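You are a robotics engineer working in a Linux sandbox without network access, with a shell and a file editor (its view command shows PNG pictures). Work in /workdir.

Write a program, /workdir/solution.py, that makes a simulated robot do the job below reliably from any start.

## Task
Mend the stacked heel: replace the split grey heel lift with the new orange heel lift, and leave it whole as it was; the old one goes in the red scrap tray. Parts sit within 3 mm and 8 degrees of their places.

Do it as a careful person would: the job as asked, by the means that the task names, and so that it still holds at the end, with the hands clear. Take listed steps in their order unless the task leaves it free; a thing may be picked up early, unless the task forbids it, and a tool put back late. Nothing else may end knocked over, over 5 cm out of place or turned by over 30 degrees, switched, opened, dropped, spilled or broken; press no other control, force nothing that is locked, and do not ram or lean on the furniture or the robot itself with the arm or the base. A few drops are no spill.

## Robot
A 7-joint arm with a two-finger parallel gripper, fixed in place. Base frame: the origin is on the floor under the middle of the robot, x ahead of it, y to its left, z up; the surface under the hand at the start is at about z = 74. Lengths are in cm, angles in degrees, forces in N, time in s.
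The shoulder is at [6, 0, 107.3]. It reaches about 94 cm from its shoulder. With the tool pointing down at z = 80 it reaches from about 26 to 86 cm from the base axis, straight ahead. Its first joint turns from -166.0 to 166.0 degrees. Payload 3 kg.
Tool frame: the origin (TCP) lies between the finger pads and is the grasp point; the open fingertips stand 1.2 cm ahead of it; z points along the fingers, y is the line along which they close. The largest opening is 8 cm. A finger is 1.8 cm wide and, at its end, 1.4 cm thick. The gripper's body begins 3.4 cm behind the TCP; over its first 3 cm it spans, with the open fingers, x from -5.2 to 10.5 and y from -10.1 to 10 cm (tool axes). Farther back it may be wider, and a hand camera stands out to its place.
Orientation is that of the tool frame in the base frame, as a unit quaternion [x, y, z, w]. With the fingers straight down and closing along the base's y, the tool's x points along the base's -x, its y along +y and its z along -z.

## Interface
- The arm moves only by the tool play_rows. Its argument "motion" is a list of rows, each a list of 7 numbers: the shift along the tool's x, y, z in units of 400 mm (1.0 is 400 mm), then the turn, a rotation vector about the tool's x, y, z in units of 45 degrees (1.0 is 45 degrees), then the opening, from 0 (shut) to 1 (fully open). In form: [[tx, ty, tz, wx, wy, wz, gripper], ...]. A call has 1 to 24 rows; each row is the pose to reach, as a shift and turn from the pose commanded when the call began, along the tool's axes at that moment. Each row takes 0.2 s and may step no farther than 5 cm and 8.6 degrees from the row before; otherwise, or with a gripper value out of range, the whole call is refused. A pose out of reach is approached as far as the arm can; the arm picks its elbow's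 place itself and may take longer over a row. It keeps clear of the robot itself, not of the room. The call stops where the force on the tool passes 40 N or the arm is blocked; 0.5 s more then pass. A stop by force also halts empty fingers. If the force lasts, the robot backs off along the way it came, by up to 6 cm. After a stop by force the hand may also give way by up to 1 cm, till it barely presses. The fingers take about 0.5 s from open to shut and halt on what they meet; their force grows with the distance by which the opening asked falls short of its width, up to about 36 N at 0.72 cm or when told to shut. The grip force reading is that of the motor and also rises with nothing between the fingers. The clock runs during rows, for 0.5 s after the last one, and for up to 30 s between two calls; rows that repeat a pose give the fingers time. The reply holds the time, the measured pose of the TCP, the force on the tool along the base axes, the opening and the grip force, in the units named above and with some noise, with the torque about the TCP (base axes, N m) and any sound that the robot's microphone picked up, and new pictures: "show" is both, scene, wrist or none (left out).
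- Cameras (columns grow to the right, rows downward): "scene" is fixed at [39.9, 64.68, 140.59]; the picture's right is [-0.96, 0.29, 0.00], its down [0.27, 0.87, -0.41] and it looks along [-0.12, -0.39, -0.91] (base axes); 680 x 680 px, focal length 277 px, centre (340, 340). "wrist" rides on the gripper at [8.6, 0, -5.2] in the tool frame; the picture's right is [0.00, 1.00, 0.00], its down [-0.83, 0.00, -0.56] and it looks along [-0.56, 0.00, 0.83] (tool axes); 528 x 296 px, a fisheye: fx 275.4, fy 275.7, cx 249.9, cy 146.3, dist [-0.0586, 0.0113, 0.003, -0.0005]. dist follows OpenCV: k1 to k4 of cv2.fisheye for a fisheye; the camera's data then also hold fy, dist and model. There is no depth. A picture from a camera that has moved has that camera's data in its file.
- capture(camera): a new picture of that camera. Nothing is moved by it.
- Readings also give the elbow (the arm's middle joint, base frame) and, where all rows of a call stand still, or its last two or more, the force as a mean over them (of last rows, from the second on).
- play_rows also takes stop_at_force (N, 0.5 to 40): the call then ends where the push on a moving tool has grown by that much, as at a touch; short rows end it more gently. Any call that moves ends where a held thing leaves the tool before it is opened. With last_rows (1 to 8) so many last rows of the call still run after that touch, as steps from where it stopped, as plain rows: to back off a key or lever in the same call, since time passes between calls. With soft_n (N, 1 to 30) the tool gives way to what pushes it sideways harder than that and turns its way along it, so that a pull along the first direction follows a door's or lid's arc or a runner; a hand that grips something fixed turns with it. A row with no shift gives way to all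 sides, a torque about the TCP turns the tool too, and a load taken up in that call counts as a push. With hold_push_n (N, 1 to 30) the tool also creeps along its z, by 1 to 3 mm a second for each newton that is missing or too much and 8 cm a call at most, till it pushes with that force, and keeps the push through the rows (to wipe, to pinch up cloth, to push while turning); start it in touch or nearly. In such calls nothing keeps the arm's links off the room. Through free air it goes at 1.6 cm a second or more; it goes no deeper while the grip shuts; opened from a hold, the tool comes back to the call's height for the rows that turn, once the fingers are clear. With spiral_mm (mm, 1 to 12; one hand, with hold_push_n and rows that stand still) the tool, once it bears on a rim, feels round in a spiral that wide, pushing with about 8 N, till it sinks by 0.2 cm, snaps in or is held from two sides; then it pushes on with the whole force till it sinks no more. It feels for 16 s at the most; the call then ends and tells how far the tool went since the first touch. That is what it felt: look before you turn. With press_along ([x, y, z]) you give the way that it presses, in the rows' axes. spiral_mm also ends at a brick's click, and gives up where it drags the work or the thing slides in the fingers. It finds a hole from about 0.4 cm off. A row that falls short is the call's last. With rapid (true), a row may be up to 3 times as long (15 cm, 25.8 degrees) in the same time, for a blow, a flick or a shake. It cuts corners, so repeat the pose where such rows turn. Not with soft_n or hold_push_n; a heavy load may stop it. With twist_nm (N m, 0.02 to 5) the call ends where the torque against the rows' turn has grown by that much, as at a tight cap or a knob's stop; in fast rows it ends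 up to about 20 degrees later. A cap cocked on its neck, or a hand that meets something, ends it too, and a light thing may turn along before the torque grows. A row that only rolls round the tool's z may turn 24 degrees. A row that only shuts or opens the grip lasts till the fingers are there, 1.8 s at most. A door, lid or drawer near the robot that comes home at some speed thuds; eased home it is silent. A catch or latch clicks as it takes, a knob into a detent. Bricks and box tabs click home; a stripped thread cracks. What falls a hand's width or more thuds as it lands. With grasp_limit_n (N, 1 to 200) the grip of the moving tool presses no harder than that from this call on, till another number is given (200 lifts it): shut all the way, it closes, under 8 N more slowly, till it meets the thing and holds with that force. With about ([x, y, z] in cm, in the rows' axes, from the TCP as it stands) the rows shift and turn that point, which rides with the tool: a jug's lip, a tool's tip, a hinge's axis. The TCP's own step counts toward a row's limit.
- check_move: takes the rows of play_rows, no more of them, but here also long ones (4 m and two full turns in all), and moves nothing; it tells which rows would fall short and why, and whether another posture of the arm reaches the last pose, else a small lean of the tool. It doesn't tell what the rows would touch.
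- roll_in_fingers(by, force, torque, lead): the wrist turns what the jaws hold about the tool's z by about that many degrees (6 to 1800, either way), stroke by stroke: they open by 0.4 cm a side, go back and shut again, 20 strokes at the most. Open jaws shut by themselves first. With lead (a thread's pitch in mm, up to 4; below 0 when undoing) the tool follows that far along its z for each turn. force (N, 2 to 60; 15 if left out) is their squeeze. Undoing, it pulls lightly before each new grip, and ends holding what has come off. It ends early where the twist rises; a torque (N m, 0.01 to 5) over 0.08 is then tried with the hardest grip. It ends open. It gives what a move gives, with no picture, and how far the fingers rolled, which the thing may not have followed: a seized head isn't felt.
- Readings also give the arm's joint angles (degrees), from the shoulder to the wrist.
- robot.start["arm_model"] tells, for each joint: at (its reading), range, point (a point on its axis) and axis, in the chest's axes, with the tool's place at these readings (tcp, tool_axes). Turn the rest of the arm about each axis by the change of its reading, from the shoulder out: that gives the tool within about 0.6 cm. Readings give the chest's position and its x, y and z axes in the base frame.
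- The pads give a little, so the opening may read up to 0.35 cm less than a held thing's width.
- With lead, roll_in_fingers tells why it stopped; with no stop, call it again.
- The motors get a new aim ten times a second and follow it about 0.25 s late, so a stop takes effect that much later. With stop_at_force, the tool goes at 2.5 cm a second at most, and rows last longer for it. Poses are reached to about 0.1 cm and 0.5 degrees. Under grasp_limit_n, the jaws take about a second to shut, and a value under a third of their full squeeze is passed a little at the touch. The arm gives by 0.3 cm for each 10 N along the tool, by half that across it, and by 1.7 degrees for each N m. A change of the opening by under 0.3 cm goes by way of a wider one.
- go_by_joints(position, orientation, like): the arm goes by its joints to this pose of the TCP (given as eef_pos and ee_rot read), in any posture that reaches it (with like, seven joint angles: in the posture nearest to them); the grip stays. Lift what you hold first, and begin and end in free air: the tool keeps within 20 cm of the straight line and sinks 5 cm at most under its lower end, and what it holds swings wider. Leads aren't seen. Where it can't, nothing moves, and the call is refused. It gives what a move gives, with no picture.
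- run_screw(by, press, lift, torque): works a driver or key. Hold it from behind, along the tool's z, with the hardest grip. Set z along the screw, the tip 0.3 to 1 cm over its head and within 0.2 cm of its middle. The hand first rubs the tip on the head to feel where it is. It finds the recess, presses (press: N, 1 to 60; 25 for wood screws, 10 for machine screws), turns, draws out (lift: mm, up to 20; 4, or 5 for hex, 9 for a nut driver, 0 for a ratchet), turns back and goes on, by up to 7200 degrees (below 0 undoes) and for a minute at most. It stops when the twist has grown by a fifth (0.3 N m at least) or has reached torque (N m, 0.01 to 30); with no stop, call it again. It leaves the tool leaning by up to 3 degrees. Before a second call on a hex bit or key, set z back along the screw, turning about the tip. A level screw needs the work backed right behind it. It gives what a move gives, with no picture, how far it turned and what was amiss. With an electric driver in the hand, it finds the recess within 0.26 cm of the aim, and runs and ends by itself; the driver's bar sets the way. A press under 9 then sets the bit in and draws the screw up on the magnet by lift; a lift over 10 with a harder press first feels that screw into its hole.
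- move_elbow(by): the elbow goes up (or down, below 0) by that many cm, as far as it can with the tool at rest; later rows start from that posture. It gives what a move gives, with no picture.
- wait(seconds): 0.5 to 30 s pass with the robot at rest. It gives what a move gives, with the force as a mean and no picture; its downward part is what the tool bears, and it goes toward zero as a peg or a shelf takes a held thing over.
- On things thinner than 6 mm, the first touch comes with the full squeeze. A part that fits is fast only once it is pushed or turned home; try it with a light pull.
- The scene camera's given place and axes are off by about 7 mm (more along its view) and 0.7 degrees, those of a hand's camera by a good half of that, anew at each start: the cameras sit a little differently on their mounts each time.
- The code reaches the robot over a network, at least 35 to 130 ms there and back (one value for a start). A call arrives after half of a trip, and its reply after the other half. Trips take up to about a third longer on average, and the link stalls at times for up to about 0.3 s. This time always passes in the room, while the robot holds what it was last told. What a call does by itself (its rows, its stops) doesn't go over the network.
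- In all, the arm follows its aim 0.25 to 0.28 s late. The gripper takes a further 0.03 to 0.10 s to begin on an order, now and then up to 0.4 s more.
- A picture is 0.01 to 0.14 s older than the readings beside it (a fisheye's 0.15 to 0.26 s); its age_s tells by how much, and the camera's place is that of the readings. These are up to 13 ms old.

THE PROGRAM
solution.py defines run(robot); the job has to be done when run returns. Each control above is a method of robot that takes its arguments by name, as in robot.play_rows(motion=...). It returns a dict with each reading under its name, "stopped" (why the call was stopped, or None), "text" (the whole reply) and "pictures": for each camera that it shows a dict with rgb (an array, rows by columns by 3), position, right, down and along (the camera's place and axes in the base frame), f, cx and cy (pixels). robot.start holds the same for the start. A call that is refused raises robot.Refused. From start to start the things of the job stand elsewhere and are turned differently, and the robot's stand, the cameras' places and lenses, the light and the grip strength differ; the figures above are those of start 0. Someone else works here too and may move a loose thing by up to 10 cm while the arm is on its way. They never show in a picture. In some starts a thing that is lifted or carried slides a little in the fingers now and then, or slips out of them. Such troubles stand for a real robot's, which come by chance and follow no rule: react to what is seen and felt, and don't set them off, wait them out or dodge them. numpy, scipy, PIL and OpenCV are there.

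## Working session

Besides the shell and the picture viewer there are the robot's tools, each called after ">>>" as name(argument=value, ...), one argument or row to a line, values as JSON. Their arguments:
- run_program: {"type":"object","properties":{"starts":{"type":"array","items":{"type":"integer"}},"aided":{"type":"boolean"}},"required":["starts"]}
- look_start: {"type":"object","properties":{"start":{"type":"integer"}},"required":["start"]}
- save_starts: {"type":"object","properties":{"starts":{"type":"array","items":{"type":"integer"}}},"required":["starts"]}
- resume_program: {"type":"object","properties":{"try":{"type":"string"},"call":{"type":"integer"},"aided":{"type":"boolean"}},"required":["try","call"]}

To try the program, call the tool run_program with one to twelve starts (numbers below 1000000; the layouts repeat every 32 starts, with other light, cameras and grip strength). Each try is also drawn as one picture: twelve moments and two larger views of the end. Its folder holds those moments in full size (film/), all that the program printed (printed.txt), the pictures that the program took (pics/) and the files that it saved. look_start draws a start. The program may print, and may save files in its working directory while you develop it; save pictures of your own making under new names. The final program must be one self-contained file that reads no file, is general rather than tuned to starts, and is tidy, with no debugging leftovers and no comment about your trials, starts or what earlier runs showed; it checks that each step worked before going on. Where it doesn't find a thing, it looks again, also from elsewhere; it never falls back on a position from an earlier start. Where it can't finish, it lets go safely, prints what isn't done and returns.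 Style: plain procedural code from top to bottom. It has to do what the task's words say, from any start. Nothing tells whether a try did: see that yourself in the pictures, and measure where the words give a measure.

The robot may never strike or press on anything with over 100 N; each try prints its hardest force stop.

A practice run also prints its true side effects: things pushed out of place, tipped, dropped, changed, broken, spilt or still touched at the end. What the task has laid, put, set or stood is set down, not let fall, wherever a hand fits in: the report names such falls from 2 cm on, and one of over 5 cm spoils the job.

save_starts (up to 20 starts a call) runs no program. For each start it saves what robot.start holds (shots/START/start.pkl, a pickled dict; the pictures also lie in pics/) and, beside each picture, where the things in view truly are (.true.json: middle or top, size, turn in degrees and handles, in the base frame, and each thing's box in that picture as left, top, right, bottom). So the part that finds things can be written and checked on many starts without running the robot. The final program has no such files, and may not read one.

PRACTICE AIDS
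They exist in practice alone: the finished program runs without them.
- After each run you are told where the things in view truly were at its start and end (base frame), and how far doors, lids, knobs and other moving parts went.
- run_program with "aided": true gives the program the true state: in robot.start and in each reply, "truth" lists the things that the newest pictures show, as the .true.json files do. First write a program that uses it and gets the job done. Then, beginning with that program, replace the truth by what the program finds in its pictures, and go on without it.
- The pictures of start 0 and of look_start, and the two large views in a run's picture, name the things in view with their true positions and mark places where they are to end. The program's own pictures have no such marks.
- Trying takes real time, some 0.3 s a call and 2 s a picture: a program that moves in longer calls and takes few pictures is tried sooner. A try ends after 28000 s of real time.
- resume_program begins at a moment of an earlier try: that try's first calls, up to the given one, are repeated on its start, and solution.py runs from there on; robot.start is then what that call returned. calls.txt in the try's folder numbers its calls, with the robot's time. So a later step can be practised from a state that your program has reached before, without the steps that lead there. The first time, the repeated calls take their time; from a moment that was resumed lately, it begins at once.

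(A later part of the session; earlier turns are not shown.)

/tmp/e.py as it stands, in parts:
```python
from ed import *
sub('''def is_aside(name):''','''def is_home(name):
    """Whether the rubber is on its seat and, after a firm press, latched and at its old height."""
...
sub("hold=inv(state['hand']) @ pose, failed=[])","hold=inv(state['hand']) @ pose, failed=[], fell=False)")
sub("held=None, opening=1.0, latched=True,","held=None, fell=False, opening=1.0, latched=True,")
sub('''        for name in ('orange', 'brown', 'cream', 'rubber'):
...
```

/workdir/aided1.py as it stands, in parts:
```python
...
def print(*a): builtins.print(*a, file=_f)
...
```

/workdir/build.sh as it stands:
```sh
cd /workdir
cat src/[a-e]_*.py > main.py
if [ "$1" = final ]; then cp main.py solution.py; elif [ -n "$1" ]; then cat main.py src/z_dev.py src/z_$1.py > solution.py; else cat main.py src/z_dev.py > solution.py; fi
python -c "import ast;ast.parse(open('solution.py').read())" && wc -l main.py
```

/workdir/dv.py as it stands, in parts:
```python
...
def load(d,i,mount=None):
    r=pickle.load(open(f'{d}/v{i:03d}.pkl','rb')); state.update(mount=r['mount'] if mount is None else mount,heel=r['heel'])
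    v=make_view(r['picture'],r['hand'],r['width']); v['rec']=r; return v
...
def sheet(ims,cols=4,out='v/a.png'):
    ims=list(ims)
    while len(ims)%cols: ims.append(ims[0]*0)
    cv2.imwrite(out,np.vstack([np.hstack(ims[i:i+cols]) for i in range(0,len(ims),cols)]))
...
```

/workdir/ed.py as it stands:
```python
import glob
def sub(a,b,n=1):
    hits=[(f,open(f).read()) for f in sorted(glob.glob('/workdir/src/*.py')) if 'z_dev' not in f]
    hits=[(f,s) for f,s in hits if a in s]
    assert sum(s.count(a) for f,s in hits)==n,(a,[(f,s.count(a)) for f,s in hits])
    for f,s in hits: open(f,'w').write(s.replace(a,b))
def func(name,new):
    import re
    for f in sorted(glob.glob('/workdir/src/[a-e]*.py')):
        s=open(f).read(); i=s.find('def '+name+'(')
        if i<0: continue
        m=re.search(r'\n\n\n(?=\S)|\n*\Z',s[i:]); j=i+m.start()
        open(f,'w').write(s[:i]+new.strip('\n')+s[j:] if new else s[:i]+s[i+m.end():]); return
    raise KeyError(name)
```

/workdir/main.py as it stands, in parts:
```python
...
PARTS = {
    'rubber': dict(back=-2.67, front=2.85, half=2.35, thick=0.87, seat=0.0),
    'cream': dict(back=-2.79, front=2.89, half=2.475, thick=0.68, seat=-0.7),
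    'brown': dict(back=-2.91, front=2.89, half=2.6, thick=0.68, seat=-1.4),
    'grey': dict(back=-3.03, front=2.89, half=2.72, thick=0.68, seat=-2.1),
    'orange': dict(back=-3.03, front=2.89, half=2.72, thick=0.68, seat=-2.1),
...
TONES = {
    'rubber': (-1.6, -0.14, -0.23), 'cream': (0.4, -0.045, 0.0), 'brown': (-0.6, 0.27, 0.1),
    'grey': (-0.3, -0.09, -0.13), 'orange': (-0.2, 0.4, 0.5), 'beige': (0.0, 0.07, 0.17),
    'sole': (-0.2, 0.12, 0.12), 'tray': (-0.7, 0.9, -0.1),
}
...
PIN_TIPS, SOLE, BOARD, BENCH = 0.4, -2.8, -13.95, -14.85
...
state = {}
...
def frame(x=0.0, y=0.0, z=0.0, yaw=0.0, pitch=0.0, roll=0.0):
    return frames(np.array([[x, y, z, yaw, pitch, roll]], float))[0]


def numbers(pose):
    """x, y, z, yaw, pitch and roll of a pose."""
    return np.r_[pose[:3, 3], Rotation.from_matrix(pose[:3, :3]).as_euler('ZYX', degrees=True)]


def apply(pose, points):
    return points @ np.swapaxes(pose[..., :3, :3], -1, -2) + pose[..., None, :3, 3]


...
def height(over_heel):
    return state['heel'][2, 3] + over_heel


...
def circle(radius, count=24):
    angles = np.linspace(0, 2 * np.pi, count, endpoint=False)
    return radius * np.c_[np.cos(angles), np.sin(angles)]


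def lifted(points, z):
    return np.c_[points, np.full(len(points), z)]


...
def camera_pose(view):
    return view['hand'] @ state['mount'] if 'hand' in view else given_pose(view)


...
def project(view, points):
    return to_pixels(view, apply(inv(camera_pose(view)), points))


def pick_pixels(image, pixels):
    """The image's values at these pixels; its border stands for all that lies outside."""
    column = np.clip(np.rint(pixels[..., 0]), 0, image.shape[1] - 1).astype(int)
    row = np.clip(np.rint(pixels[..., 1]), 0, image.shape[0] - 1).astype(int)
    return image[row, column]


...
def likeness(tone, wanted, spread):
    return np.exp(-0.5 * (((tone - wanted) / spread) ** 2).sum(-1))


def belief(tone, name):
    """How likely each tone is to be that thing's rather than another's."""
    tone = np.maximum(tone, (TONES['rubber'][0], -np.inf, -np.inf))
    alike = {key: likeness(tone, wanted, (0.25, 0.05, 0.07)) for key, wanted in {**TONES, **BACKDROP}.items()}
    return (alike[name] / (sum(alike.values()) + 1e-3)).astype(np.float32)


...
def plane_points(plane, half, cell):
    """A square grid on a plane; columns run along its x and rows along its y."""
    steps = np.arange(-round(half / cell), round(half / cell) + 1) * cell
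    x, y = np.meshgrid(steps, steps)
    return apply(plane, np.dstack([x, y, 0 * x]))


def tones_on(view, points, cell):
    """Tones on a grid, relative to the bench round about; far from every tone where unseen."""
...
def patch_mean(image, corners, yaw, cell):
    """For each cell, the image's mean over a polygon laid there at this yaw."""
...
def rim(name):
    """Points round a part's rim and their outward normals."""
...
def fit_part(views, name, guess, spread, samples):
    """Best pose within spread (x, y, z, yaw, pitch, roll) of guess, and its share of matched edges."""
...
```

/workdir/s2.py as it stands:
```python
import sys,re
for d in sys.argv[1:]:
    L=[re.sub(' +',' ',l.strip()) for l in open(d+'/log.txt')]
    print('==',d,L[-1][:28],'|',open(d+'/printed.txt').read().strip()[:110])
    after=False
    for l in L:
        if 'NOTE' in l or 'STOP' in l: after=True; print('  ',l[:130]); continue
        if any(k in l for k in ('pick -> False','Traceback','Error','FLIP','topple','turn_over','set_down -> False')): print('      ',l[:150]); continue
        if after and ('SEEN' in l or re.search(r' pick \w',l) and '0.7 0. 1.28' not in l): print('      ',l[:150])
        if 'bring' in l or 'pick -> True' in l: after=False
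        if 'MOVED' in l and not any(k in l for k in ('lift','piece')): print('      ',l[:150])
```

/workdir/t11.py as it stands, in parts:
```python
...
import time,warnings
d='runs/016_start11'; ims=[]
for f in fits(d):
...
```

>>> run_program(
  starts=[1,3,4,7,13,15],
  aided=true,
)

```text
start 1: the program ran to its end; ended at 995 s after 330 calls; force stops 0; side effects: none; picture: runs/017_start1/film.png
truly, at the start (base frame, cm): beige heel lift middle [33.3, 60.2, 86.3], turned 45.0 degrees; new orange heel lift middle [51.1, 53.9, 76.0], turned 45.0 degrees; brown heel lift middle [33.4, 60.3, 87.7], turned 45.0 degrees; cream heel lift middle [33.5, 60.4, 88.4], turned 45.0 degrees; rubber top piece middle [33.5, 60.4, 89.3], turned 45.0 degrees; split grey heel lift middle [33.4, 60.3, 87.0], turned 45.0 degrees; scrap top [60.2, 46.1, 75.3], turned -45.0 degrees
truly, at the end (base frame, cm): beige heel lift middle [33.3, 60.3, 86.3], turned 45.0 degrees; new orange heel lift middle [33.4, 60.4, 87.0], turned 45.0 degrees; brown heel lift middle [33.4, 60.4, 87.7], turned 45.0 degrees; cream heel lift middle [29.8, 42.7, 76.5], turned -165.0 degrees; rubber top piece middle [16.6, 57.7, 74.4], turned 45.0 degrees; split grey heel lift middle [59.9, 46.1, 75.6], turned -45.0 degrees; scrap top [60.2, 46.1, 75.3], turned -45.0 degrees; red scrap tray middle [60.2, 46.1, 76.3], turned -45.0 degrees; heeling stand middle [39.7, 66.6, 82.1], turned 45.0 degrees; heel board middle [39.7, 66.6, 74.8], turned -45.0 degrees
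Stopped: the cream part was not found. Not done: stack the orange, brown, cream and rubber parts; press the rubber home.

start 3: the program ran to its end; ended at 378 s after 245 calls; force stops 0; side effects: none; picture: runs/017_start3/film.png
truly, at the start (base frame, cm): beige heel lift middle [40.4, 46.1, 86.3], turned 45.0 degrees; new orange heel lift middle [58.1, 39.8, 76.0], turned 45.0 degrees; brown heel lift middle [40.5, 46.2, 87.7], turned 45.0 degrees; cream heel lift middle [40.5, 46.2, 88.4], turned 45.0 degrees; rubber top piece middle [40.6, 46.2, 89.3], turned 45.0 degrees; split grey heel lift middle [40.5, 46.1, 87.0], turned 45.0 degrees; scrap top [67.3, 32.0, 75.3], turned -45.0 degrees; heeling stand middle [46.8, 52.5, 82.1], turned 45.0 degrees
truly, at the end (base frame, cm): beige heel lift middle [40.5, 46.0, 86.3], turned 45.0 degrees; new orange heel lift middle [40.5, 46.0, 87.0], turned 45.0 degrees; brown heel lift middle [40.6, 46.1, 87.7], turned 45.0 degrees; cream heel lift middle [40.6, 46.3, 88.4], turned 45.0 degrees; rubber top piece middle [40.6, 46.2, 89.3], turned 45.0 degrees; split grey heel lift middle [66.9, 32.2, 75.6], turned -45.0 degrees; scrap top [67.3, 32.0, 75.3], turned -45.0 degrees; heeling stand middle [46.8, 52.5, 82.1], turned 45.0 degrees; heel board middle [46.8, 52.5, 74.8], turned -45.0 degrees; red scrap tray middle [67.3, 32.0, 76.3], turned -45.0 degrees; heel leaflet middle [72.3, 67.5, 87.3], turned -47.0 degrees
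The heel is mended and the split lift is in the scrap tray.

start 4: the program ran to its end; ended at 424 s after 263 calls; force stops 0; side effects: none; picture: runs/017_start4/film.png
truly, at the start (base frame, cm): beige heel lift middle [44.0, 56.7, 86.3], turned 45.0 degrees; new orange heel lift middle [61.7, 50.4, 76.0], turned 45.0 degrees; brown heel lift middle [44.0, 56.8, 87.7], turned 45.0 degrees; cream heel lift middle [44.1, 56.8, 88.4], turned 45.0 degrees; rubber top piece middle [44.1, 56.9, 89.3], turned 45.0 degrees; split grey heel lift middle [44.0, 56.7, 87.0], turned 45.0 degrees; scrap top [70.9, 42.6, 75.3], turned -45.0 degrees
truly, at the end (base frame, cm): beige heel lift middle [43.9, 56.7, 86.3], turned 45.0 degrees; new orange heel lift middle [44.0, 56.7, 87.0], turned 45.0 degrees; brown heel lift middle [44.2, 56.8, 87.7], turned 45.0 degrees; cream heel lift middle [44.1, 56.9, 88.4], turned 45.0 degrees; rubber top piece middle [44.1, 56.9, 89.3], turned 45.0 degrees; split grey heel lift middle [70.6, 42.8, 75.6], turned -45.0 degrees; scrap top [70.8, 42.6, 75.3], turned -45.0 degrees; heeling stand middle [50.3, 63.1, 82.1], turned 45.0 degrees; heel board middle [50.3, 63.1, 74.8], turned -45.0 degrees; red scrap tray middle [70.8, 42.6, 76.3], turned -45.0 degrees; heel leaflet middle [64.3, 89.0, 87.3], turned -47.0 degrees
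The heel is mended and the split lift is in the scrap tray.

start 7: the program ran to its end; ended at 376 s after 241 calls; force stops 0; side effects: none; picture: runs/017_start7/film.png
truly, at the start (base frame, cm): beige heel lift middle [40.4, 60.2, 86.3], turned 45.0 degrees; new orange heel lift middle [58.1, 53.9, 76.0], turned 45.0 degrees; brown heel lift middle [40.5, 60.3, 87.7], turned 45.0 degrees; cream heel lift middle [40.5, 60.3, 88.4], turned 45.0 degrees; rubber top piece middle [40.6, 60.4, 89.3], turned 45.0 degrees; split grey heel lift middle [40.5, 60.3, 87.0], turned 45.0 degrees; scrap top [67.3, 46.1, 75.3], turned -45.0 degrees
truly, at the end (base frame, cm): beige heel lift middle [40.5, 60.2, 86.3], turned 45.0 degrees; new orange heel lift middle [40.5, 60.3, 87.0], turned 45.0 degrees; brown heel lift middle [40.5, 60.3, 87.7], turned 45.0 degrees; cream heel lift middle [40.6, 60.4, 88.4], turned 45.0 degrees; rubber top piece middle [40.6, 60.4, 89.3], turned 45.0 degrees; split grey heel lift middle [67.1, 46.0, 75.6], turned -45.0 degrees; scrap top [67.4, 46.2, 75.3], turned -45.0 degrees; heeling stand middle [46.8, 66.6, 82.1], turned 45.0 degrees; heel board middle [46.8, 66.6, 74.8], turned -45.0 degrees; heel leaflet middle [63.8, 88.0, 87.3], turned -43.0 degrees; red scrap tray middle [67.4, 46.2, 76.3], turned -45.0 degrees
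The heel is mended and the split lift is in the scrap tray.

start 13: the program ran to its end; ended at 396 s after 241 calls; force stops 0; side effects: none; picture: runs/017_start13/film.png
truly, at the start (base frame, cm): beige heel lift middle [76.2, 24.0, 86.3], turned 0.0 degrees; new orange heel lift middle [84.2, 7.0, 76.0], turned 0.0 degrees; brown heel lift middle [76.3, 24.0, 87.7], turned 0.0 degrees; cream heel lift middle [76.4, 24.0, 88.4], turned 0.0 degrees; rubber top piece middle [76.4, 24.0, 89.3], turned 0.0 degrees; split grey heel lift middle [76.2, 24.0, 87.0], turned 0.0 degrees; scrap top [85.2, -5.0, 75.3], turned -90.0 degrees; yellow right-foot shoe last middle [39.0, -59.8, 107.4], turned 99.0 degrees
truly, at the end (base frame, cm): beige heel lift middle [76.2, 24.0, 86.3], turned 0.0 degrees; new orange heel lift middle [76.2, 24.0, 87.0], turned 0.0 degrees; brown heel lift middle [76.4, 24.0, 87.7], turned 0.0 degrees; cream heel lift middle [76.4, 24.0, 88.4], turned 0.0 degrees; rubber top piece middle [76.4, 23.9, 89.3], turned 0.0 degrees; split grey heel lift middle [85.2, -4.4, 75.6], turned -90.0 degrees; scrap top [85.2, -5.0, 75.3], turned -90.0 degrees; heeling stand middle [85.2, 24.0, 82.1], turned 0.0 degrees; heel board middle [85.2, 24.0, 74.8], turned -90.0 degrees; red scrap tray middle [85.2, -5.0, 76.3], turned -90.0 degrees; heel leaflet middle [114.3, 16.4, 87.3], turned -91.0 degrees
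The heel is mended and the split lift is in the scrap tray.

start 15: the program ran to its end; ended at 405 s after 260 calls; force stops 0; side effects: none; picture: runs/017_start15/film.png
truly, at the start (base frame, cm): beige heel lift middle [47.5, 53.2, 86.3], turned 45.0 degrees; new orange heel lift middle [65.2, 46.9, 76.0], turned 45.0 degrees; brown heel lift middle [47.6, 53.3, 87.7], turned 45.0 degrees; cream heel lift middle [47.6, 53.3, 88.4], turned 45.0 degrees; rubber top piece middle [47.6, 53.3, 89.3], turned 45.0 degrees; split grey heel lift middle [47.5, 53.2, 87.0], turned 45.0 degrees; scrap top [71.3, 39.8, 75.3], turned -49.0 degrees
truly, at the end (base frame, cm): beige heel lift middle [47.4, 53.2, 86.3], turned 45.0 degrees; new orange heel lift middle [47.6, 53.2, 87.0], turned 45.0 degrees; brown heel lift middle [47.6, 53.2, 87.7], turned 45.0 degrees; cream heel lift middle [47.6, 53.3, 88.4], turned 45.0 degrees; rubber top piece middle [47.6, 53.3, 89.3], turned 45.0 degrees; split grey heel lift middle [71.3, 40.3, 75.6], turned -49.0 degrees; scrap top [71.3, 39.8, 75.3], turned -49.0 degrees; heeling stand middle [53.9, 59.6, 82.1], turned 45.0 degrees; heel board middle [53.9, 59.6, 74.8], turned -45.0 degrees; red scrap tray middle [71.3, 39.8, 76.3], turned -49.0 degrees; heel leaflet middle [81.2, 70.3, 87.3], turned -48.0 degrees
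The heel is mended and the split lift is in the scrap tray.
```

```bash
cd /workdir && python - <<'EOF'
s=open('/tmp/e.py').read()
i=s.index('sub("held=None, opening=1.0, latched=True,"')
s='from ed import *\n'+s[i:].replace('sub("held=None, opening=1.0, latched=True,","held=None, fell=False, opening=1.0, latched=True,")','sub("held=None, opening=1.0, latched=True,","held=None, fell=False, opening=1.0, latched=True,",3)')
open('/tmp/e2.py','w').write(s)
EOF
PYTHONPATH=. python /tmp/e2.py && sh build.sh; python s2.py runs/017*; awk '/left the tool/{p=1} p' runs/017_start1/log.txt | sed 's/  */ /g' | cut -c1-150 | head -70
```

```text
1115 main.py
== runs/017_start1 994.8 END real 1345 s heel [ | Stopped: the cream part was not found. Not done: stack the orange, brown, cream and rubber parts; press the ru
       96.6 set_down -> False
   339.0 STOP stopped in row 9: the held thing left the tool; the commanded pose is now the measured one [31.0, 43.87, 86.37] 1.36
== runs/017_start13 396.0 END real 527 s heel [7 | The heel is mended and the split lift is in the scrap tray.
== runs/017_start15 405.5 END real 549 s heel [4 | The heel is mended and the split lift is in the scrap tray.
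== runs/017_start3 377.9 END real 515 s heel [4 | The heel is mended and the split lift is in the scrap tray.
== runs/017_start4 424.0 END real 565 s heel [4 | The heel is mended and the split lift is in the scrap tray.
   283.5 STOP stopped in row 7: the held thing left the tool; the commanded pose is now the measured one [34.64, 47.33, 84.28] 1.94
== runs/017_start7 375.7 END real 489 s heel [4 | The heel is mended and the split lift is in the scrap tray.
 339.0 STOP stopped in row 9: the held thing left the tool; the commanded pose is now the measured one [31.0, 43.87, 86.37] 1.36
 340.4 sight cream
 340.4 search cream
 344.1 fit v35 cream [ -2.2 -33.18 -14.27 0.53 0. 0. ] 0.38 cream [ 0.05 -0. 0.02] err [ -22.68 13.75 -1.55 -149.5 ] 90
 344.1 fit v35 cream [ -2.25 -33.24 -14.32 -1.57 2.59 0.65] 0.36 cream [ 0.05 -0. 0.02] err [ -22.67 13.83 -1.6 -151.6 ] 90
 344.1 fit v35 cream [ 3.78 7.48 -13.1 178.86 0. 0. ] 0.50 cream [ 0.22 -0.01 -0.01] err [ -7.56 -24.45 -0.38 28.82] 90
 344.1 fit v35 cream [ 4.04 7.42 -12.73 -177.96 -6.67 -8.15] 0.53 cream [ 0.18 -0.02 -0.01] err [ -7.82 -24.54 -0.01 32. ] 90
 344.1 fit v35 cream [ -21.24 -9.2 -12.91 -114.29 0. 0. ] 0.34 cream [ 0.11 -0.01 -0.01] err [ 5.79 2.49 -0.19 95.67] 90
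 344.1 fit v35 cream [ -21.27 -9.23 -12.53 -114.61 -0.42 8.81] 0.42 cream [ 0.11 -0.01 -0.01] err [ 5.8 2.52 0.19 95.35] 90
 353.9 fit v36 cream [ 19.89 -31.58 -14.17 92.81 0. 0. ] 0.57 cream [ 0.1 -0.01 -0. ] err [-41.02 1.34 -1.45 -57.23] 90
 353.9 fit v36 cream [ 19.61 -31.77 -14.49 91.7 -0.14 -16.37] 0.60 cream [-0.12 0.04 -0.01] err [-40.87 1.64 -1.77 -58.34] 90
 353.9 fit v36 cream [ -0.22 -32.61 -13.62 92.9 0. 0. ] 0.35 cream [0.03 0. 0.03] err [-24.12 12.27 -0.9 -57.14] 90
 353.9 fit v36 cream [ 0.63 -32.11 -13.25 90.84 5.56 27.93] 0.42 cream [0.01 0. 0.03] err [-24.6 11.41 -0.53 -59.2 ] 90
 353.9 fit v36 cream [ 19.7 -28.6 -14.1 88.18 0. 0. ] 0.45 cream [0.12 0. 0. ] err [-39.37 -1.15 -1.38 -61.85] 90
 353.9 fit v36 cream [ 19.53 -28.39 -14.47 85.79 0.54 -16.19] 0.49 sole [ 0.08 0.1 -0. ] err [-39.11 -1.25 -1.75 -64.25] 90
 364.1 fit v37 cream [ -2.62 -32.51 -13.76 0.09 0. 0. ] 0.39 cream [ 0.08 -0. 0.02] err [ -21.99 13.39 -1.04 -149.94] 90
 364.1 fit v37 cream [ -2.45 -32.27 -13.86 -1.3 -0.64 -7.28] 0.46 cream [ 0.08 -0. 0.02] err [ -22.01 13.09 -1.14 -151.34] 90
 364.1 fit v37 cream [-29.92 -7.1 -13.66 -91.26 0. 0. ] 0.30 cream [0.08 0. 0.01] err [ 14.36 5.01 -0.94 118.7 ] 90
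 364.1 fit v37 cream [-29.99 -7.17 -13.5 -91.57 -6.26 -3.81] 0.35 cream [0.08 0.01 0.01] err [ 14.38 5.11 -0.78 118.39] 90
 364.1 fit v37 cream [-29.92 -4.49 -13.63 91.43 0. 0. ] 0.28 cream [ 0.1 -0. 0.01] err [ 15.66 2.75 -0.91 -58.61] 90
 364.1 fit v37 cream [-30.18 -4.47 -13.61 93.49 -11.7 18.82] 0.35 cream [ 0.1 -0. 0.01] err [ 15.9 2.85 -0.89 -56.55] 90
 374.6 fit v38 cream [ 20.47 -28.78 -14.29 -88.58 0. 0. ] 0.49 cream [ 0.06 -0. 0.01] err [-40.13 -1.38 -1.57 121.38] 90
 374.6 fit v38 cream [ 20.55 -28.55 -14.42 -91.3 -2.14 -3.48] 0.49 cream [ 0.06 -0. 0.01] err [-40.09 -1.62 -1.7 118.67] 90
 374.6 fit v38 cream [ 20.15 -32.49 -13.98 88.85 0. 0. ] 0.50 cream [0.01 0. 0.02] err [-41.7 2. -1.26 -61.19] 90
 374.6 fit v38 cream [ 20.09 -32.57 -14. 90.07 -0.2 4.18] 0.55 cream [0.03 0. 0.02] err [-41.69 2.1 -1.28 -59.97] 90
 374.6 fit v38 cream [ 19.62 7.55 -13.99 -165.38 0. 0. ] 0.34 cream [ 0.24 -0.01 -0.01] err [-21.25 -32.43 -1.27 44.58] 90
 374.6 fit v38 cream [ 19.62 7.57 -13.97 -165.42 -1.84 -1.67] 0.36 cream [ 0.24 -0.01 -0.01] err [-21.23 -32.44 -1.25 44.54] 90
 374.6 fit v38 cream [ 19.71 3.2 -1.52 147.13 0. 0. ] 0.57 grey [ 0.4 -0.09 -0.18] err [-23.5 -28.71 11.2 -2.9 ] 90
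 387.6 fit v39 cream [-29.86 -33.45 -13.86 89.93 0. 0. ] 0.34 cream [0.14 0.01 0.02] err [ 1.14 27.81 -1.14 -60.11] 90
 387.6 fit v39 cream [-29.95 -33.53 -14. 89.18 4.88 10.61] 0.36 cream [0.15 0.01 0.03] err [ 1.18 27.92 -1.28 -60.86] 90
 387.6 fit v39 cream [ -2.41 -33.29 -13.84 -2.82 0. 0. ] 0.38 cream [ 0.24 -0. 0.01] err [ -22.56 13.95 -1.12 -152.86] 90
 387.6 fit v39 cream [ -2.16 -33.18 -13.36 3.42 -18.67 -2.4 ] 0.47 cream [ 0.23 -0. 0.02] err [ -22.72 13.73 -0.64 -146.62] 90
 396.4 fit v40 cream [ 19.69 -32.76 -13.82 89.88 0. 0. ] 0.49 cream [ 0.23 -0. 0.02] err [-41.44 2.46 -1.1 -60.16] 90
 396.4 fit v40 cream [ 19.67 -32.77 -13.8 90.41 -0.47 -0.75] 0.49 cream [ 0.23 -0. 0.02] err [-41.43 2.47 -1.08 -59.63] 90
 396.4 fit v40 cream [ 15.28 19.74 -13.68 8.88 0. 0. ] 0.36 cream [ 0.44 -0.02 -0.01] err [ -11.4 -40.82 -0.96 -141.15] 90
 396.4 fit v40 cream [ 15.27 19.78 -13.69 8.32 0.71 -0.23] 0.36 cream [ 0.44 -0.02 -0.01] err [ -11.37 -40.86 -0.97 -141.72] 90
 396.4 fit v40 cream [ 19.55 -30.22 -13.67 90.48 0. 0. ] 0.41 cream [ 0.25 -0.01 0.01] err [-40.04 0.33 -0.95 -59.56] 90
 396.4 fit v40 cream [ 19.48 -30.24 -13.6 88.99 1.85 0.01] 0.39 cream [ 0.25 -0.01 0.01] err [-40. 0.38 -0.88 -61.04] 90
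 396.4 fit v40 cream [ 6.02 2.42 -1.19 -177.14 0. 0. ] 0.45 cream [ 0.42 -0.01 -0.01] err [-12.02 -21.19 11.53 32.82] 90
 396.4 fit v40 cream [ 6.14 2.55 -1.28 -177.73 2.02 1.12] 0.46 cream [ 0.43 -0.01 -0.01] err [-12.07 -21.36 11.44 32.23] 90
 412.4 fit v41 cream [-13.95 -10.92 -13.97 -27.03 0. 0. ] 0.38 cream [-0.13 0. 0.05] err [ -1.39 0.33 -1.25 -177.07] 90
 412.4 fit v41 cream [-14.24 -11.09 -13.95 -26.21 -11.86 16.53] 0.57 cream [-0.09 -0.01 0.07] err [ -1.22 0.63 -1.23 -176.25] 90
 412.4 fit v41 cream [ 6.16 -11.6 -13.75 140.35 0. 0. ] 0.43 cream [ 0.06 -0.01 0. ] err [-19.15 -9.11 -1.03 -9.69] 90
 412.4 fit v41 cream [ 6.24 -11.72 -13.68 139.69 5.28 3.24] 0.38 cream [ 0.05 -0.01 0. ] err [-19.28 -9.05 -0.96 -10.34] 90
 412.4 fit v41 cream [ 19.53 6.17 -14.01 169.42 0. 0. ] 0.43 cream [ 0.16 -0.01 -0.01] err [-21.85 -31.19 -1.29 19.38] 90
 412.4 fit v41 cream [ 19.94 5.77 -12.82 171.12 -30.9 4.14] 0.86 cream [0.04 0. 0.01] err [-22.42 -31.05 -0.1 21.08] 90
 412.4 fit v41 cream [ -2.66 -3.36 -1.57 -42.87 0. 0. ] 0.43 cream [ 0. -0. 0.03] err [ -7.39 -11.85 11.15 167.09] 90
 412.4 fit v41 cream [ -2.47 -3.48 -0.88 -42.77 -15.29 -3.6 ] 0.46 cream [0. 0. 0.02] err [ -7.61 -11.84 11.84 167.19] 90
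 426.6 fit v42 cream [ 0.18 -33.11 -14.07 2.48 0. 0. ] 0.59 cream [-0.01 0.01 0.04] err [ -24.71 12.5 -1.35 -147.56] 90
 426.6 fit v42 cream [ 0.2 -32.85 -14.12 3.26 -4.1 -12.55] 0.61 cream [-0. 0.01 0.04] err [ -24.6 12.27 -1.4 -146.78] 90
 426.6 fit v42 cream [ 20.17 -32.62 -13.91 92.49 0. 0. ] 0.42 cream [-0. 0.02 0.04] err [-41.79 2.09 -1.19 -57.55] 90
 426.6 fit v42 cream [ 20.13 -32.66 -13.93 91.85 0.03 4.56] 0.49 cream [0. 0.02 0.04] err [-41.77 2.15 -1.21 -58.19] 90
 426.6 fit v42 cream [ 3.09 15.67 -13.33 178.64 0. 0. ] 0.32 cream [ 0.42 -0.02 -0.04] err [ -2.87 -31.21 -0.61 28.6 ] 90
 426.6 fit v42 cream [ 3.15 15.64 -13.39 -179.46 -3.59 1.58] 0.34 cream [ 0.42 -0.02 -0.03] err [ -2.94 -31.21 -0.67 30.51] 90
 426.6 fit v42 cream [ 19.4 -3.41 -1.75 -54.51 0. 0. ] 0.41 cream [ 0.23 -0.05 -0.1 ] err [-26.53 -22.82 10.97 155.45] 90
 426.6 fit v42 cream [ 19.63 -4.43 -2.73 -54.88 31.73 11.96] 0.38 cream [ 0.37 -0.06 -0.1 ] err [-27.24 -22.05 9.99 155.08] 90
 439.9 fit v43 cream [ 19.83 -24.71 -14.12 93.5 0. 0. ] 0.35 cream [ 0.33 -0.01 0.01] err [-37.54 -4.58 -1.4 -56.54] 90
 439.9 fit v43 cream [ 20.13 -25.41 -13.91 93.74 -0.97 10.78] 0.47 cream [ 0.32 -0.01 0.02] err [-38.15 -4.13 -1.19 -56.29] 90
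 439.9 fit v43 cream [ 20.39 -29.78 -13.64 84.74 0. 0. ] 0.31 cream [ 0.33 -0.01 0.01] err [-40.55 -0.47 -0.92 -65.3 ] 90
 439.9 fit v43 cream [ 20.34 -30.75 -14.05 88.42 0.92 11.15] 0.54 cream [ 0.33 -0.01 0.01] err [-41. 0.4 -1.33 -61.62] 90
 439.9 fit v43 cream [ 20.02 -33.11 -14.19 -87.94 0. 0. ] 0.39 cream [ 0.29 -0.01 0.01] err [-41.9 2.6 -1.47 122.02] 90
 439.9 fit v43 cream [ 20.12 -33.1 -13.93 -88.02 1.34 -9.54] 0.58 cream [ 0.3 -0.01 0.01] err [-41.98 2.54 -1.21 121.94] 90
 439.9 fit v43 cream [ 20.69 -2.83 -1.46 128.2 0. 0. ] 0.50 grey [ 0.73 -0.11 -0.19] err [-27.36 -23.97 11.26 -21.84] 90
 453.3 fit v44 cream [ 7.82 -12.7 -13.84 -40.87 0. 0. ] 0.49 cream [-0.2 0.03 0.04] err [-21.13 -8.99 -1.12 169.09] 90
 453.3 fit v44 cream [ 7.79 -12.43 -14.1 -35.2 13.89 3.04] 0.49 cream [-0.17 0.02 0.03] err [-20.98 -9.21 -1.38 174.76] 90
 453.3 fit v44 cream [ 3.04 -16.2 -13.36 0.04 0. 0. ] 0.27 cream [-0.1 0.01 0.04] err [ -18.74 -3.57 -0.64 -150. ] 90
 453.3 fit v44 cream [ 3.02 -16.24 -13.18 -0.58 -1.46 -6.36] 0.35 cream [-0.1 0.01 0.04] err [ -18.74 -3.52 -0.46 -150.62] 90
 453.3 fit v44 cream [ 19.29 -15.51 -13.72 -11.55 0. 0. ] 0.43 cream [-0.07 0. 0.04] err [ -32.47 -12.28 -1. -161.59] 90
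 453.3 fit v44 cream [ 19.33 -15.75 -13.73 -10.71 -2.84 -10.54] 0.43 cream [-0.07 0.01 0.04] err [ -32.63 -12.1 -1.01 -160.75] 90
 453.3 fit v44 cream [ 20.35 2.76 -1.95 -59.78 0. 0. ] 0.27 grey [-0.03 -0.09 -0.17] err [-24.27 -28.64 10.77 150.18] 90
```

View /workdir/runs/017_start1/film.png

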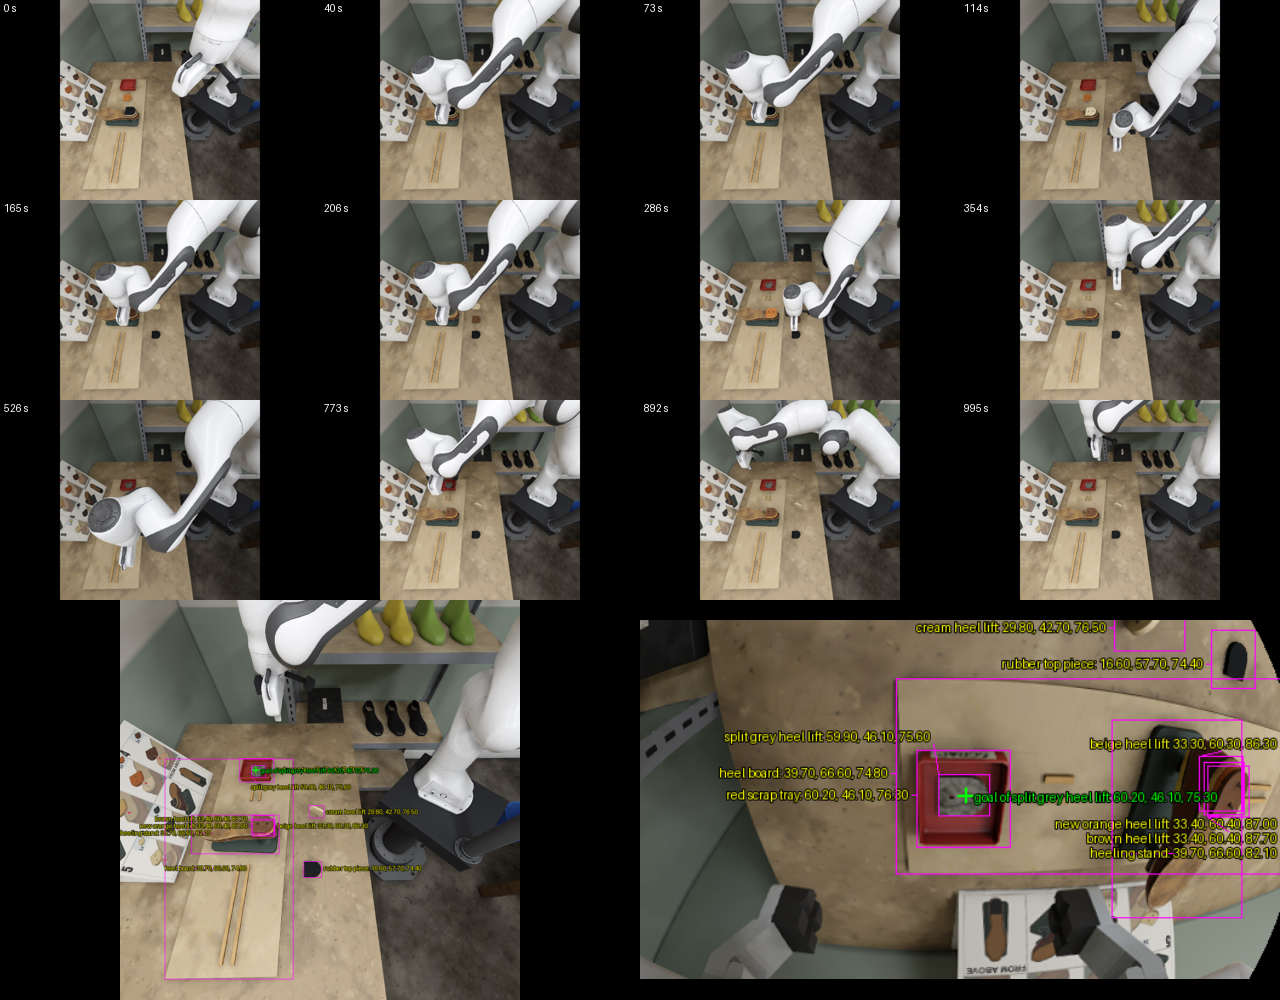

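```bash
cd /workdir && awk '$1>78 && $1<120' runs/017_start1/log.txt | sed 's/  */ /g' | cut -c1-170; cat > t13.py <<'EOF'
from dv import *
d='runs/017_start1'; ims=[]
for i in range(35,60):
    v=load(d,i); c=np.array([[29.8,42.7,76.5]]); p=project(v,c)[0]
    if 20<p[0]<508 and 15<p[1]<280:
        im=v['rgb'][...,::-1].copy(); b=belief(v['tone'],'cream'); b=np.repeat((b*255).astype(np.uint8)[...,None],3,2)
        for x in (im,b): cv2.circle(x,tuple(map(int,p)),45,(0,255,0),1)
        cv2.putText(im,str(i),(5,16),0,.5,(0,255,255),1); ims+=[im,b]; print(i,pick_pixels(v['tone'],p))
sheet(ims[:12],4)
EOF
python t13.py
```

```text
 81.5 lower free left -0.01 [ 0.71 0.06 1.27 -0.19 0.17 0.19] [-0.3, 0.1, -0.2]
 83.0 shut 4.63 [ 0.69 0. 1.23 -0.19 0.06 0.15] [0.0, 0.5, -0.3]
 84.3 heard: pop
 84.3 pick -> True
 84.3 park
 89.4 fit v15 rubber H[-0.97 0. -1.22 -1.68 6.84 0.3 ] 0.64 rubber [-1.76 -0.1 -0.15] err [-0.23 0.03 0.73 -1.88] 15
 89.4 clutter v15 [-14. -10. -14.85 0. 0. 0. ] -> 0.00
 89.4 set_down [-14. -10. -14.85 0. 0. 0. ]
 95.3 lower touch left 0.07 [-13.08 -9.99 -12.75 2.04 -6.86 -0.61] [0.8, 0.2, -0.7]
 96.6 set_down -> False
 103.8 fit v16 rubber H[-0.81 -0.01 -1.77 0.27 8.93 0.03] 1.00 rubber [-1.9 -0.13 -0.21] err [-0.08 -0.08 0.12 -0.29] 1
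 103.8 clutter v16 [-14. 10. -14.85 0. 0. 0. ] -> 0.00
 103.8 set_down [-14. 10. -14.85 0. 0. 0. ]
 109.3 lower free left -0.19 [-13.5 10.07 -12.46 -0.17 -8.84 0.08] [-0.5, 0.2, 0.1]
 111.3 lower touch left 1.28 [-13.44 10.09 -12.89 -0.18 -8.88 0.19] [-0.4, -0.1, -0.3]
 114.9 set_down -> True
 114.9 sight rubber
 118.0 fit v17 rubber [-13.92 9.99 -14.83 0.33 0. 0. ] 1.00 rubber [-1.75 -0.15 -0.22] err [-0.07 -0.04 0.11 0.29] 0
 118.0 holes [ 0.02 -0.02] 0
 118.0 bring cream park is_aside
 118.0 sight cream
35 [-0.62  0.06  0.22]
36 [-0.64  0.06  0.26]
37 [ 0.4  -0.05 -0.03]
39 [-0.53  0.09  0.27]
41 [-0.13  0.    0.09]
43 [-0.45  0.07  0.27]
46 [-0.02  0.    0.08]
47 [ 0.13 -0.02  0.07]
50 [-0.17  0.01  0.1 ]
53 [-0.12  0.    0.09]
```

View /workdir/v/a.png

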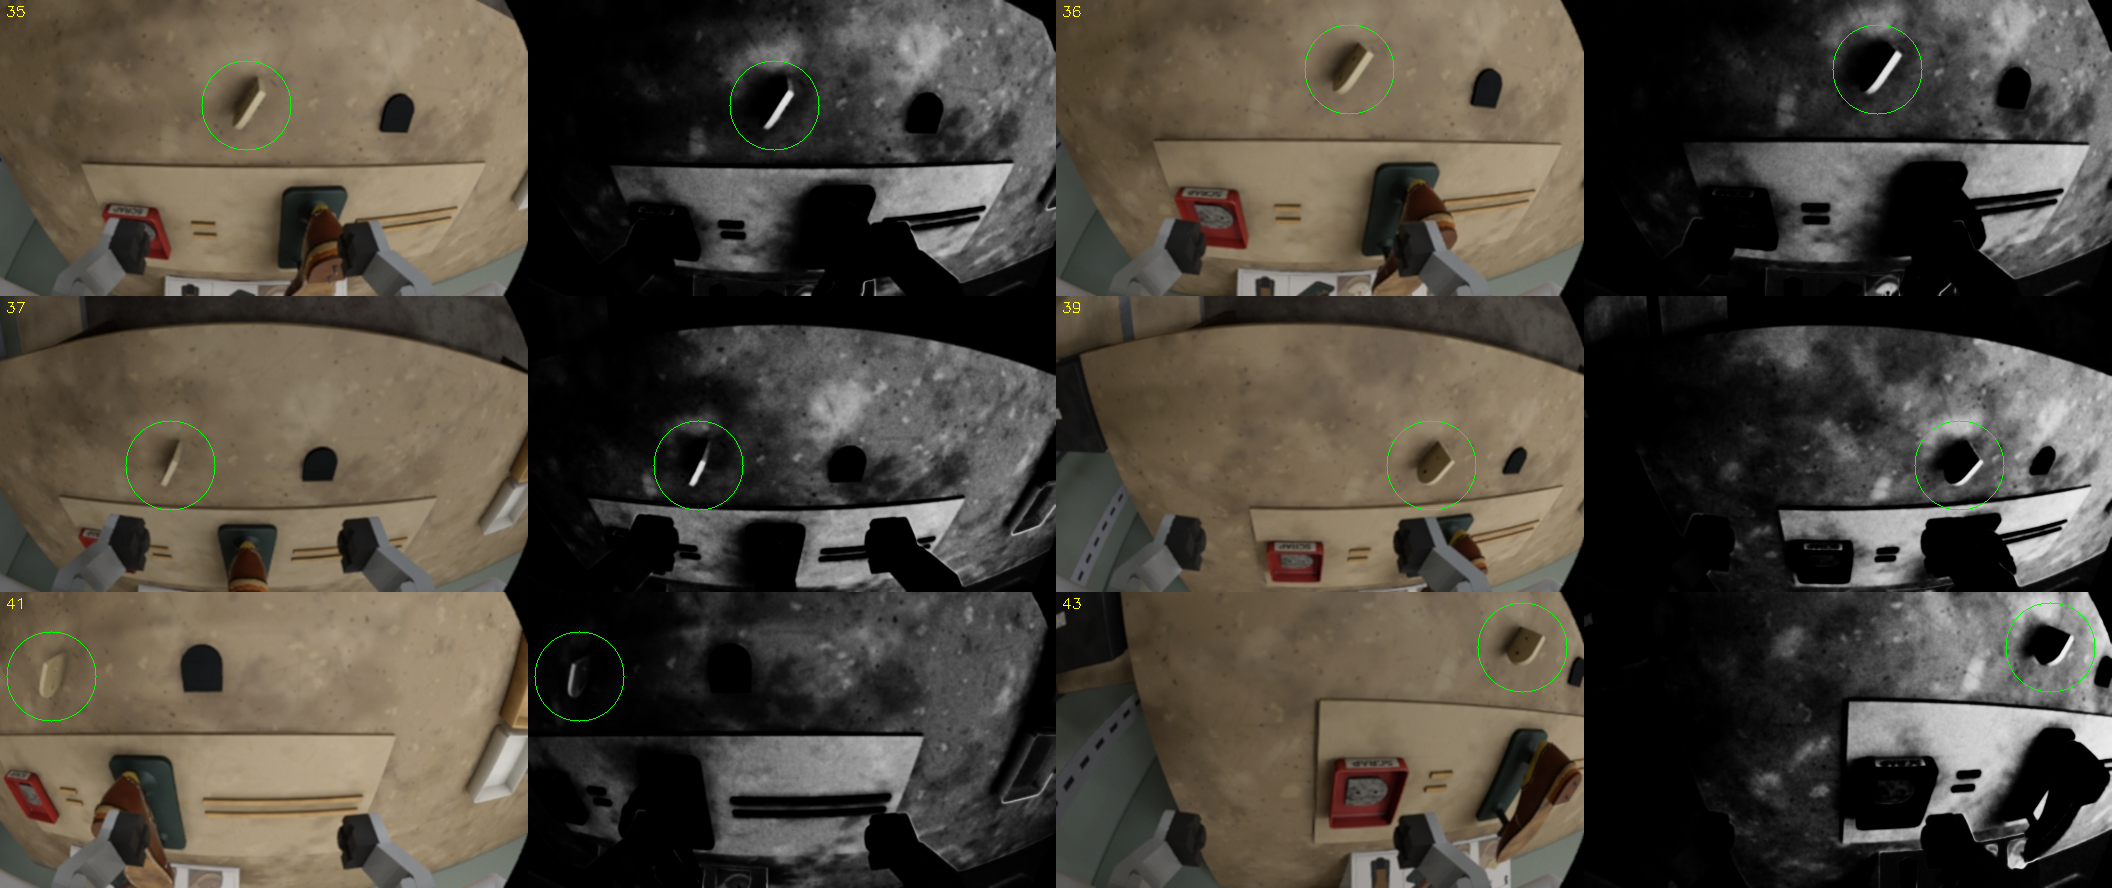

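```bash
cd /workdir && cat > t14.py <<'EOF'
from dv import *
import time,warnings; warnings.simplefilter('ignore')
def bars(view,name):
    cell=0.25
    plane=state['heel']@frame(z=BENCH+5.2); grid=plane_points(plane,42,cell)
    tone=tones_on(view,grid,cell); colour=belief(tone,name)
    within=(apply(inv(plane),grid)[...,0]<22)&(norm(grid-camera_pose(view)[:3,3],axis=2)<38)
    yaws=range(0,180,15); S=[]
    for yaw in yaws:
        bar,l,r=(patch_mean(colour,np.array([(-.2,-1.5),(.2,-1.5),(.2,1.5),(-.2,1.5)])+[x,0],yaw,cell) for x in (0,-1.0,1.0))
        S.append((bar-np.maximum(l,r))*within)
    S=np.array(S); out=[]
    for _ in range(3):
        k,*i=np.unravel_index(S.argmax(),S.shape); i=tuple(i)
        if S[k][i]<.25: break
        out.append((S[k][i],frame(*grid[i][:2],height(BENCH+3),numbers(plane)[3]+yaws[k],90)))
        S[:,norm(grid-grid[i],axis=2)<4]=0
    return out
def edge_tone(view,name,pose):
    pts,nrm=rim(name); up=lifted(nrm,0)@pose[2,:3]>0.7
    return np.median(pick_pixels(view['tone'],project(view,apply(pose,lifted(pts[up],PARTS[name]['thick']/2)))),0)
d,name,c,ids=[('runs/017_start1','cream',[29.8,42.7],range(35,48)),('runs/016_start11','rubber',[13.4,55.3],range(15,33))][int(sys.argv[1])]
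for i in ids:
    v=load(d,i); t0=time.time()
    for s,g in bars(v,name):
        p,sh=fit_part([v],name,g,(1.2,2.5,1.2,180,17,17),6000); t=edge_tone(v,name,p)
        col=max(TONES,key=lambda o:likeness(t,TONES[o],(0.8,0.1,0.13)))
        print(i,'%.2f'%s,(inv(state['heel'])@g)[:2,3],'share %.2f'%sh,col,t,'off %.1f %.1f'%(norm(g[:2,3]-c),norm(p[:2,3]-c)),'%.1fs'%(time.time()-t0),'TRUE' if norm(g[:2,3]-c)<4 else '')
EOF
(python t14.py 0 > /tmp/a0 2>&1 & python t14.py 1 > /tmp/a1 2>&1; wait); cat /tmp/a0; echo; cat /tmp/a1
```

```text
35 0.67 [-16.25  -9.25] share 0.80 cream [ 0.43 -0.05 -0.03] off 1.4 1.4 1.8s TRUE
35 0.25 [-7.75 -3.25] share 0.49 cream [-0.05 -0.    0.  ] off 9.9 11.6 3.0s 
36 0.65 [-16.   -9.5] share 0.84 cream [ 0.37 -0.04 -0.02] off 1.1 0.3 1.9s TRUE
37 0.68 [-16.25  -9.25] share 0.94 cream [ 0.43 -0.05 -0.03] off 1.4 1.6 1.9s TRUE
37 0.29 [-9.   -2.25] share 0.41 cream [-0.09 -0.01  0.  ] off 9.7 9.8 2.9s 
38 0.25 [-5.25 -0.25] share 0.35 cream [ 0.12 -0.01 -0.01] off 13.7 14.5 2.0s 
39 0.60 [-16.25  -9.5 ] share 0.72 cream [ 0.57 -0.05 -0.03] off 1.3 0.3 2.3s TRUE
39 0.37 [-32.5   1. ] share 0.73 cream [ 0.31 -0.01 -0.02] off 20.6 20.9 3.5s 
39 0.29 [-32.5 -12.5] share 0.77 cream [ 0.3  -0.02 -0.02] off 17.7 17.8 4.8s 
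41 0.36 [-16.25  -8.75] share 0.73 cream [ 0.18 -0.03 -0.  ] off 1.7 0.4 2.2s TRUE
42 0.34 [6.75 9.75] share 0.54 cream [0.17 0.01 0.01] off 29.3 29.9 2.3s 
43 0.53 [-15.75  -9.75] share 0.61 beige [-0.26  0.05  0.21] off 0.7 0.7 2.0s TRUE
44 0.36 [  4.75 -10.5 ] share 0.50 sole [-0.61  0.1   0.08] off 19.8 20.4 2.2s 
45 0.29 [-5.   1.5] share 0.78 cream [-0.09  0.    0.02] off 15.2 15.2 1.8s 
46 0.28 [-39.     2.75] share 0.03 sole [-0.47  0.03  0.01] off 27.1 26.9 2.0s 
47 0.29 [-40.5    3.25] share 0.46 grey [-0.71 -0.11 -0.2 ] off 28.7 29.2 2.2s 

15 0.45 [-5.  -3.5] share 0.48 rubber [-1.52 -0.22 -0.13] off 30.1 29.9 2.1s 
15 0.43 [ 2.25 -2.5 ] share 0.50 rubber [-1.51 -0.12 -0.14] off 31.8 30.3 3.0s 
15 0.31 [-15.    18.25] share 0.10 rubber [-1.73  0.   -0.02] off 7.7 7.3 4.0s 
16 0.41 [-4.5 -4.5] share 0.60 rubber [-1.38 -0.25 -0.13] off 31.2 30.7 1.8s 
16 0.39 [ 3.75 -3.25] share 0.22 rubber [-1.24 -0.17 -0.14] off 33.2 32.2 2.8s 
16 0.34 [-0.25 -2.25] share 0.22 rubber [-1.47 -0.24 -0.11] off 30.5 31.5 3.9s 
17 0.66 [-6.5 -0. ] share 0.48 rubber [-1.33 -0.21 -0.11] off 26.4 27.8 1.7s 
18 1.00 [-13.   25.5] share 1.00 rubber [-1.31 -0.12 -0.23] off 0.3 0.7 1.8s TRUE
18 0.78 [-12.25  21.5 ] share 0.98 rubber [-1.29 -0.13 -0.24] off 4.1 1.3 2.9s 
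18 0.37 [-1.25 -2.25] share 0.43 rubber [-1.34 -0.24 -0.15] off 30.1 30.5 3.9s 
19 0.79 [14.25 -1.25] share 0.43 rubber [-1.72 -0.16 -0.13] off 38.1 39.0 1.8s 
19 0.51 [ 9.5 -6. ] share 0.57 sole [-1.58 -0.01  0.07] off 38.6 38.5 2.9s 
19 0.42 [ 3.75 -6.25] share 0.47 rubber [-1.7  -0.12 -0.06] off 35.9 35.4 3.9s 
21 0.42 [-13.75  26.75] share 0.59 rubber [-1.4  -0.16 -0.25] off 1.5 0.1 1.9s TRUE
21 0.37 [-4.75  1.5 ] share 0.62 rubber [-1.45 -0.26 -0.14] off 25.4 27.3 2.8s 
21 0.29 [-13.25  22.25] share 0.66 rubber [-1.34 -0.15 -0.24] off 3.4 1.4 3.7s TRUE
22 0.47 [ 5.5  -2.75] share 0.14 rubber [-1.41 -0.22 -0.14] off 33.7 33.9 2.1s 
22 0.35 [14.25 -3.  ] share 0.38 grey [-1.05 -0.14 -0.04] off 39.3 39.6 3.1s 
24 0.27 [3.   1.75] share 0.23 rubber [-1.28 -0.26 -0.12] off 28.6 28.9 1.7s 
25 0.52 [14.  1.] share 0.45 rubber [-1.65 -0.2  -0.09] off 36.3 36.2 1.8s 
25 0.43 [1.75 2.  ] share 0.36 rubber [-1.84 -0.21 -0.13] off 27.7 27.4 2.8s 
25 0.35 [9.   1.25] share 0.28 rubber [-1.5  -0.24 -0.12] off 32.6 32.4 3.8s 
26 0.48 [-35.25   6.5 ] share 0.25 rubber [-1.63 -0.04 -0.19] off 29.5 29.9 1.4s 
26 0.30 [-17.75  27.75] share 0.62 rubber [-1.59 -0.1  -0.21] off 5.5 2.0 2.2s 
27 1.00 [-13.25  27.  ] share 1.00 rubber [-1.79 -0.13 -0.24] off 1.5 0.8 1.5s TRUE
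28 0.90 [-13.5   26.25] share 0.93 rubber [-1.62 -0.15 -0.23] off 1.0 0.9 1.5s TRUE
28 0.39 [-15.5   29.75] share 0.60 rubber [-1.74 -0.01 -0.04] off 5.0 1.6 2.4s 
29 0.99 [-13.25  27.25] share 1.00 rubber [-1.77 -0.12 -0.22] off 1.7 0.6 1.8s TRUE
30 0.61 [-35.5   6.5] share 0.47 rubber [-1.65 -0.08 -0.2 ] off 29.7 30.8 1.7s 
30 0.31 [-16.    26.75] share 0.62 rubber [-1.45 -0.06 -0.17] off 3.5 1.5 2.6s TRUE
31 0.95 [-13.5   26.25] share 0.91 rubber [-1.67 -0.14 -0.24] off 1.0 1.0 1.3s TRUE
31 0.37 [-15.5   29.75] share 0.55 rubber [-1.63 -0.03 -0.1 ] off 5.0 1.4 1.9s 
32 0.69 [-13.5   25.25] share 1.00 rubber [-1.46 -0.16 -0.23] off 0.9 0.4 1.3s TRUE
32 0.34 [-5.   4.5] share 0.64 rubber [-1.5  -0.23 -0.13] off 22.5 24.6 2.0s 
```

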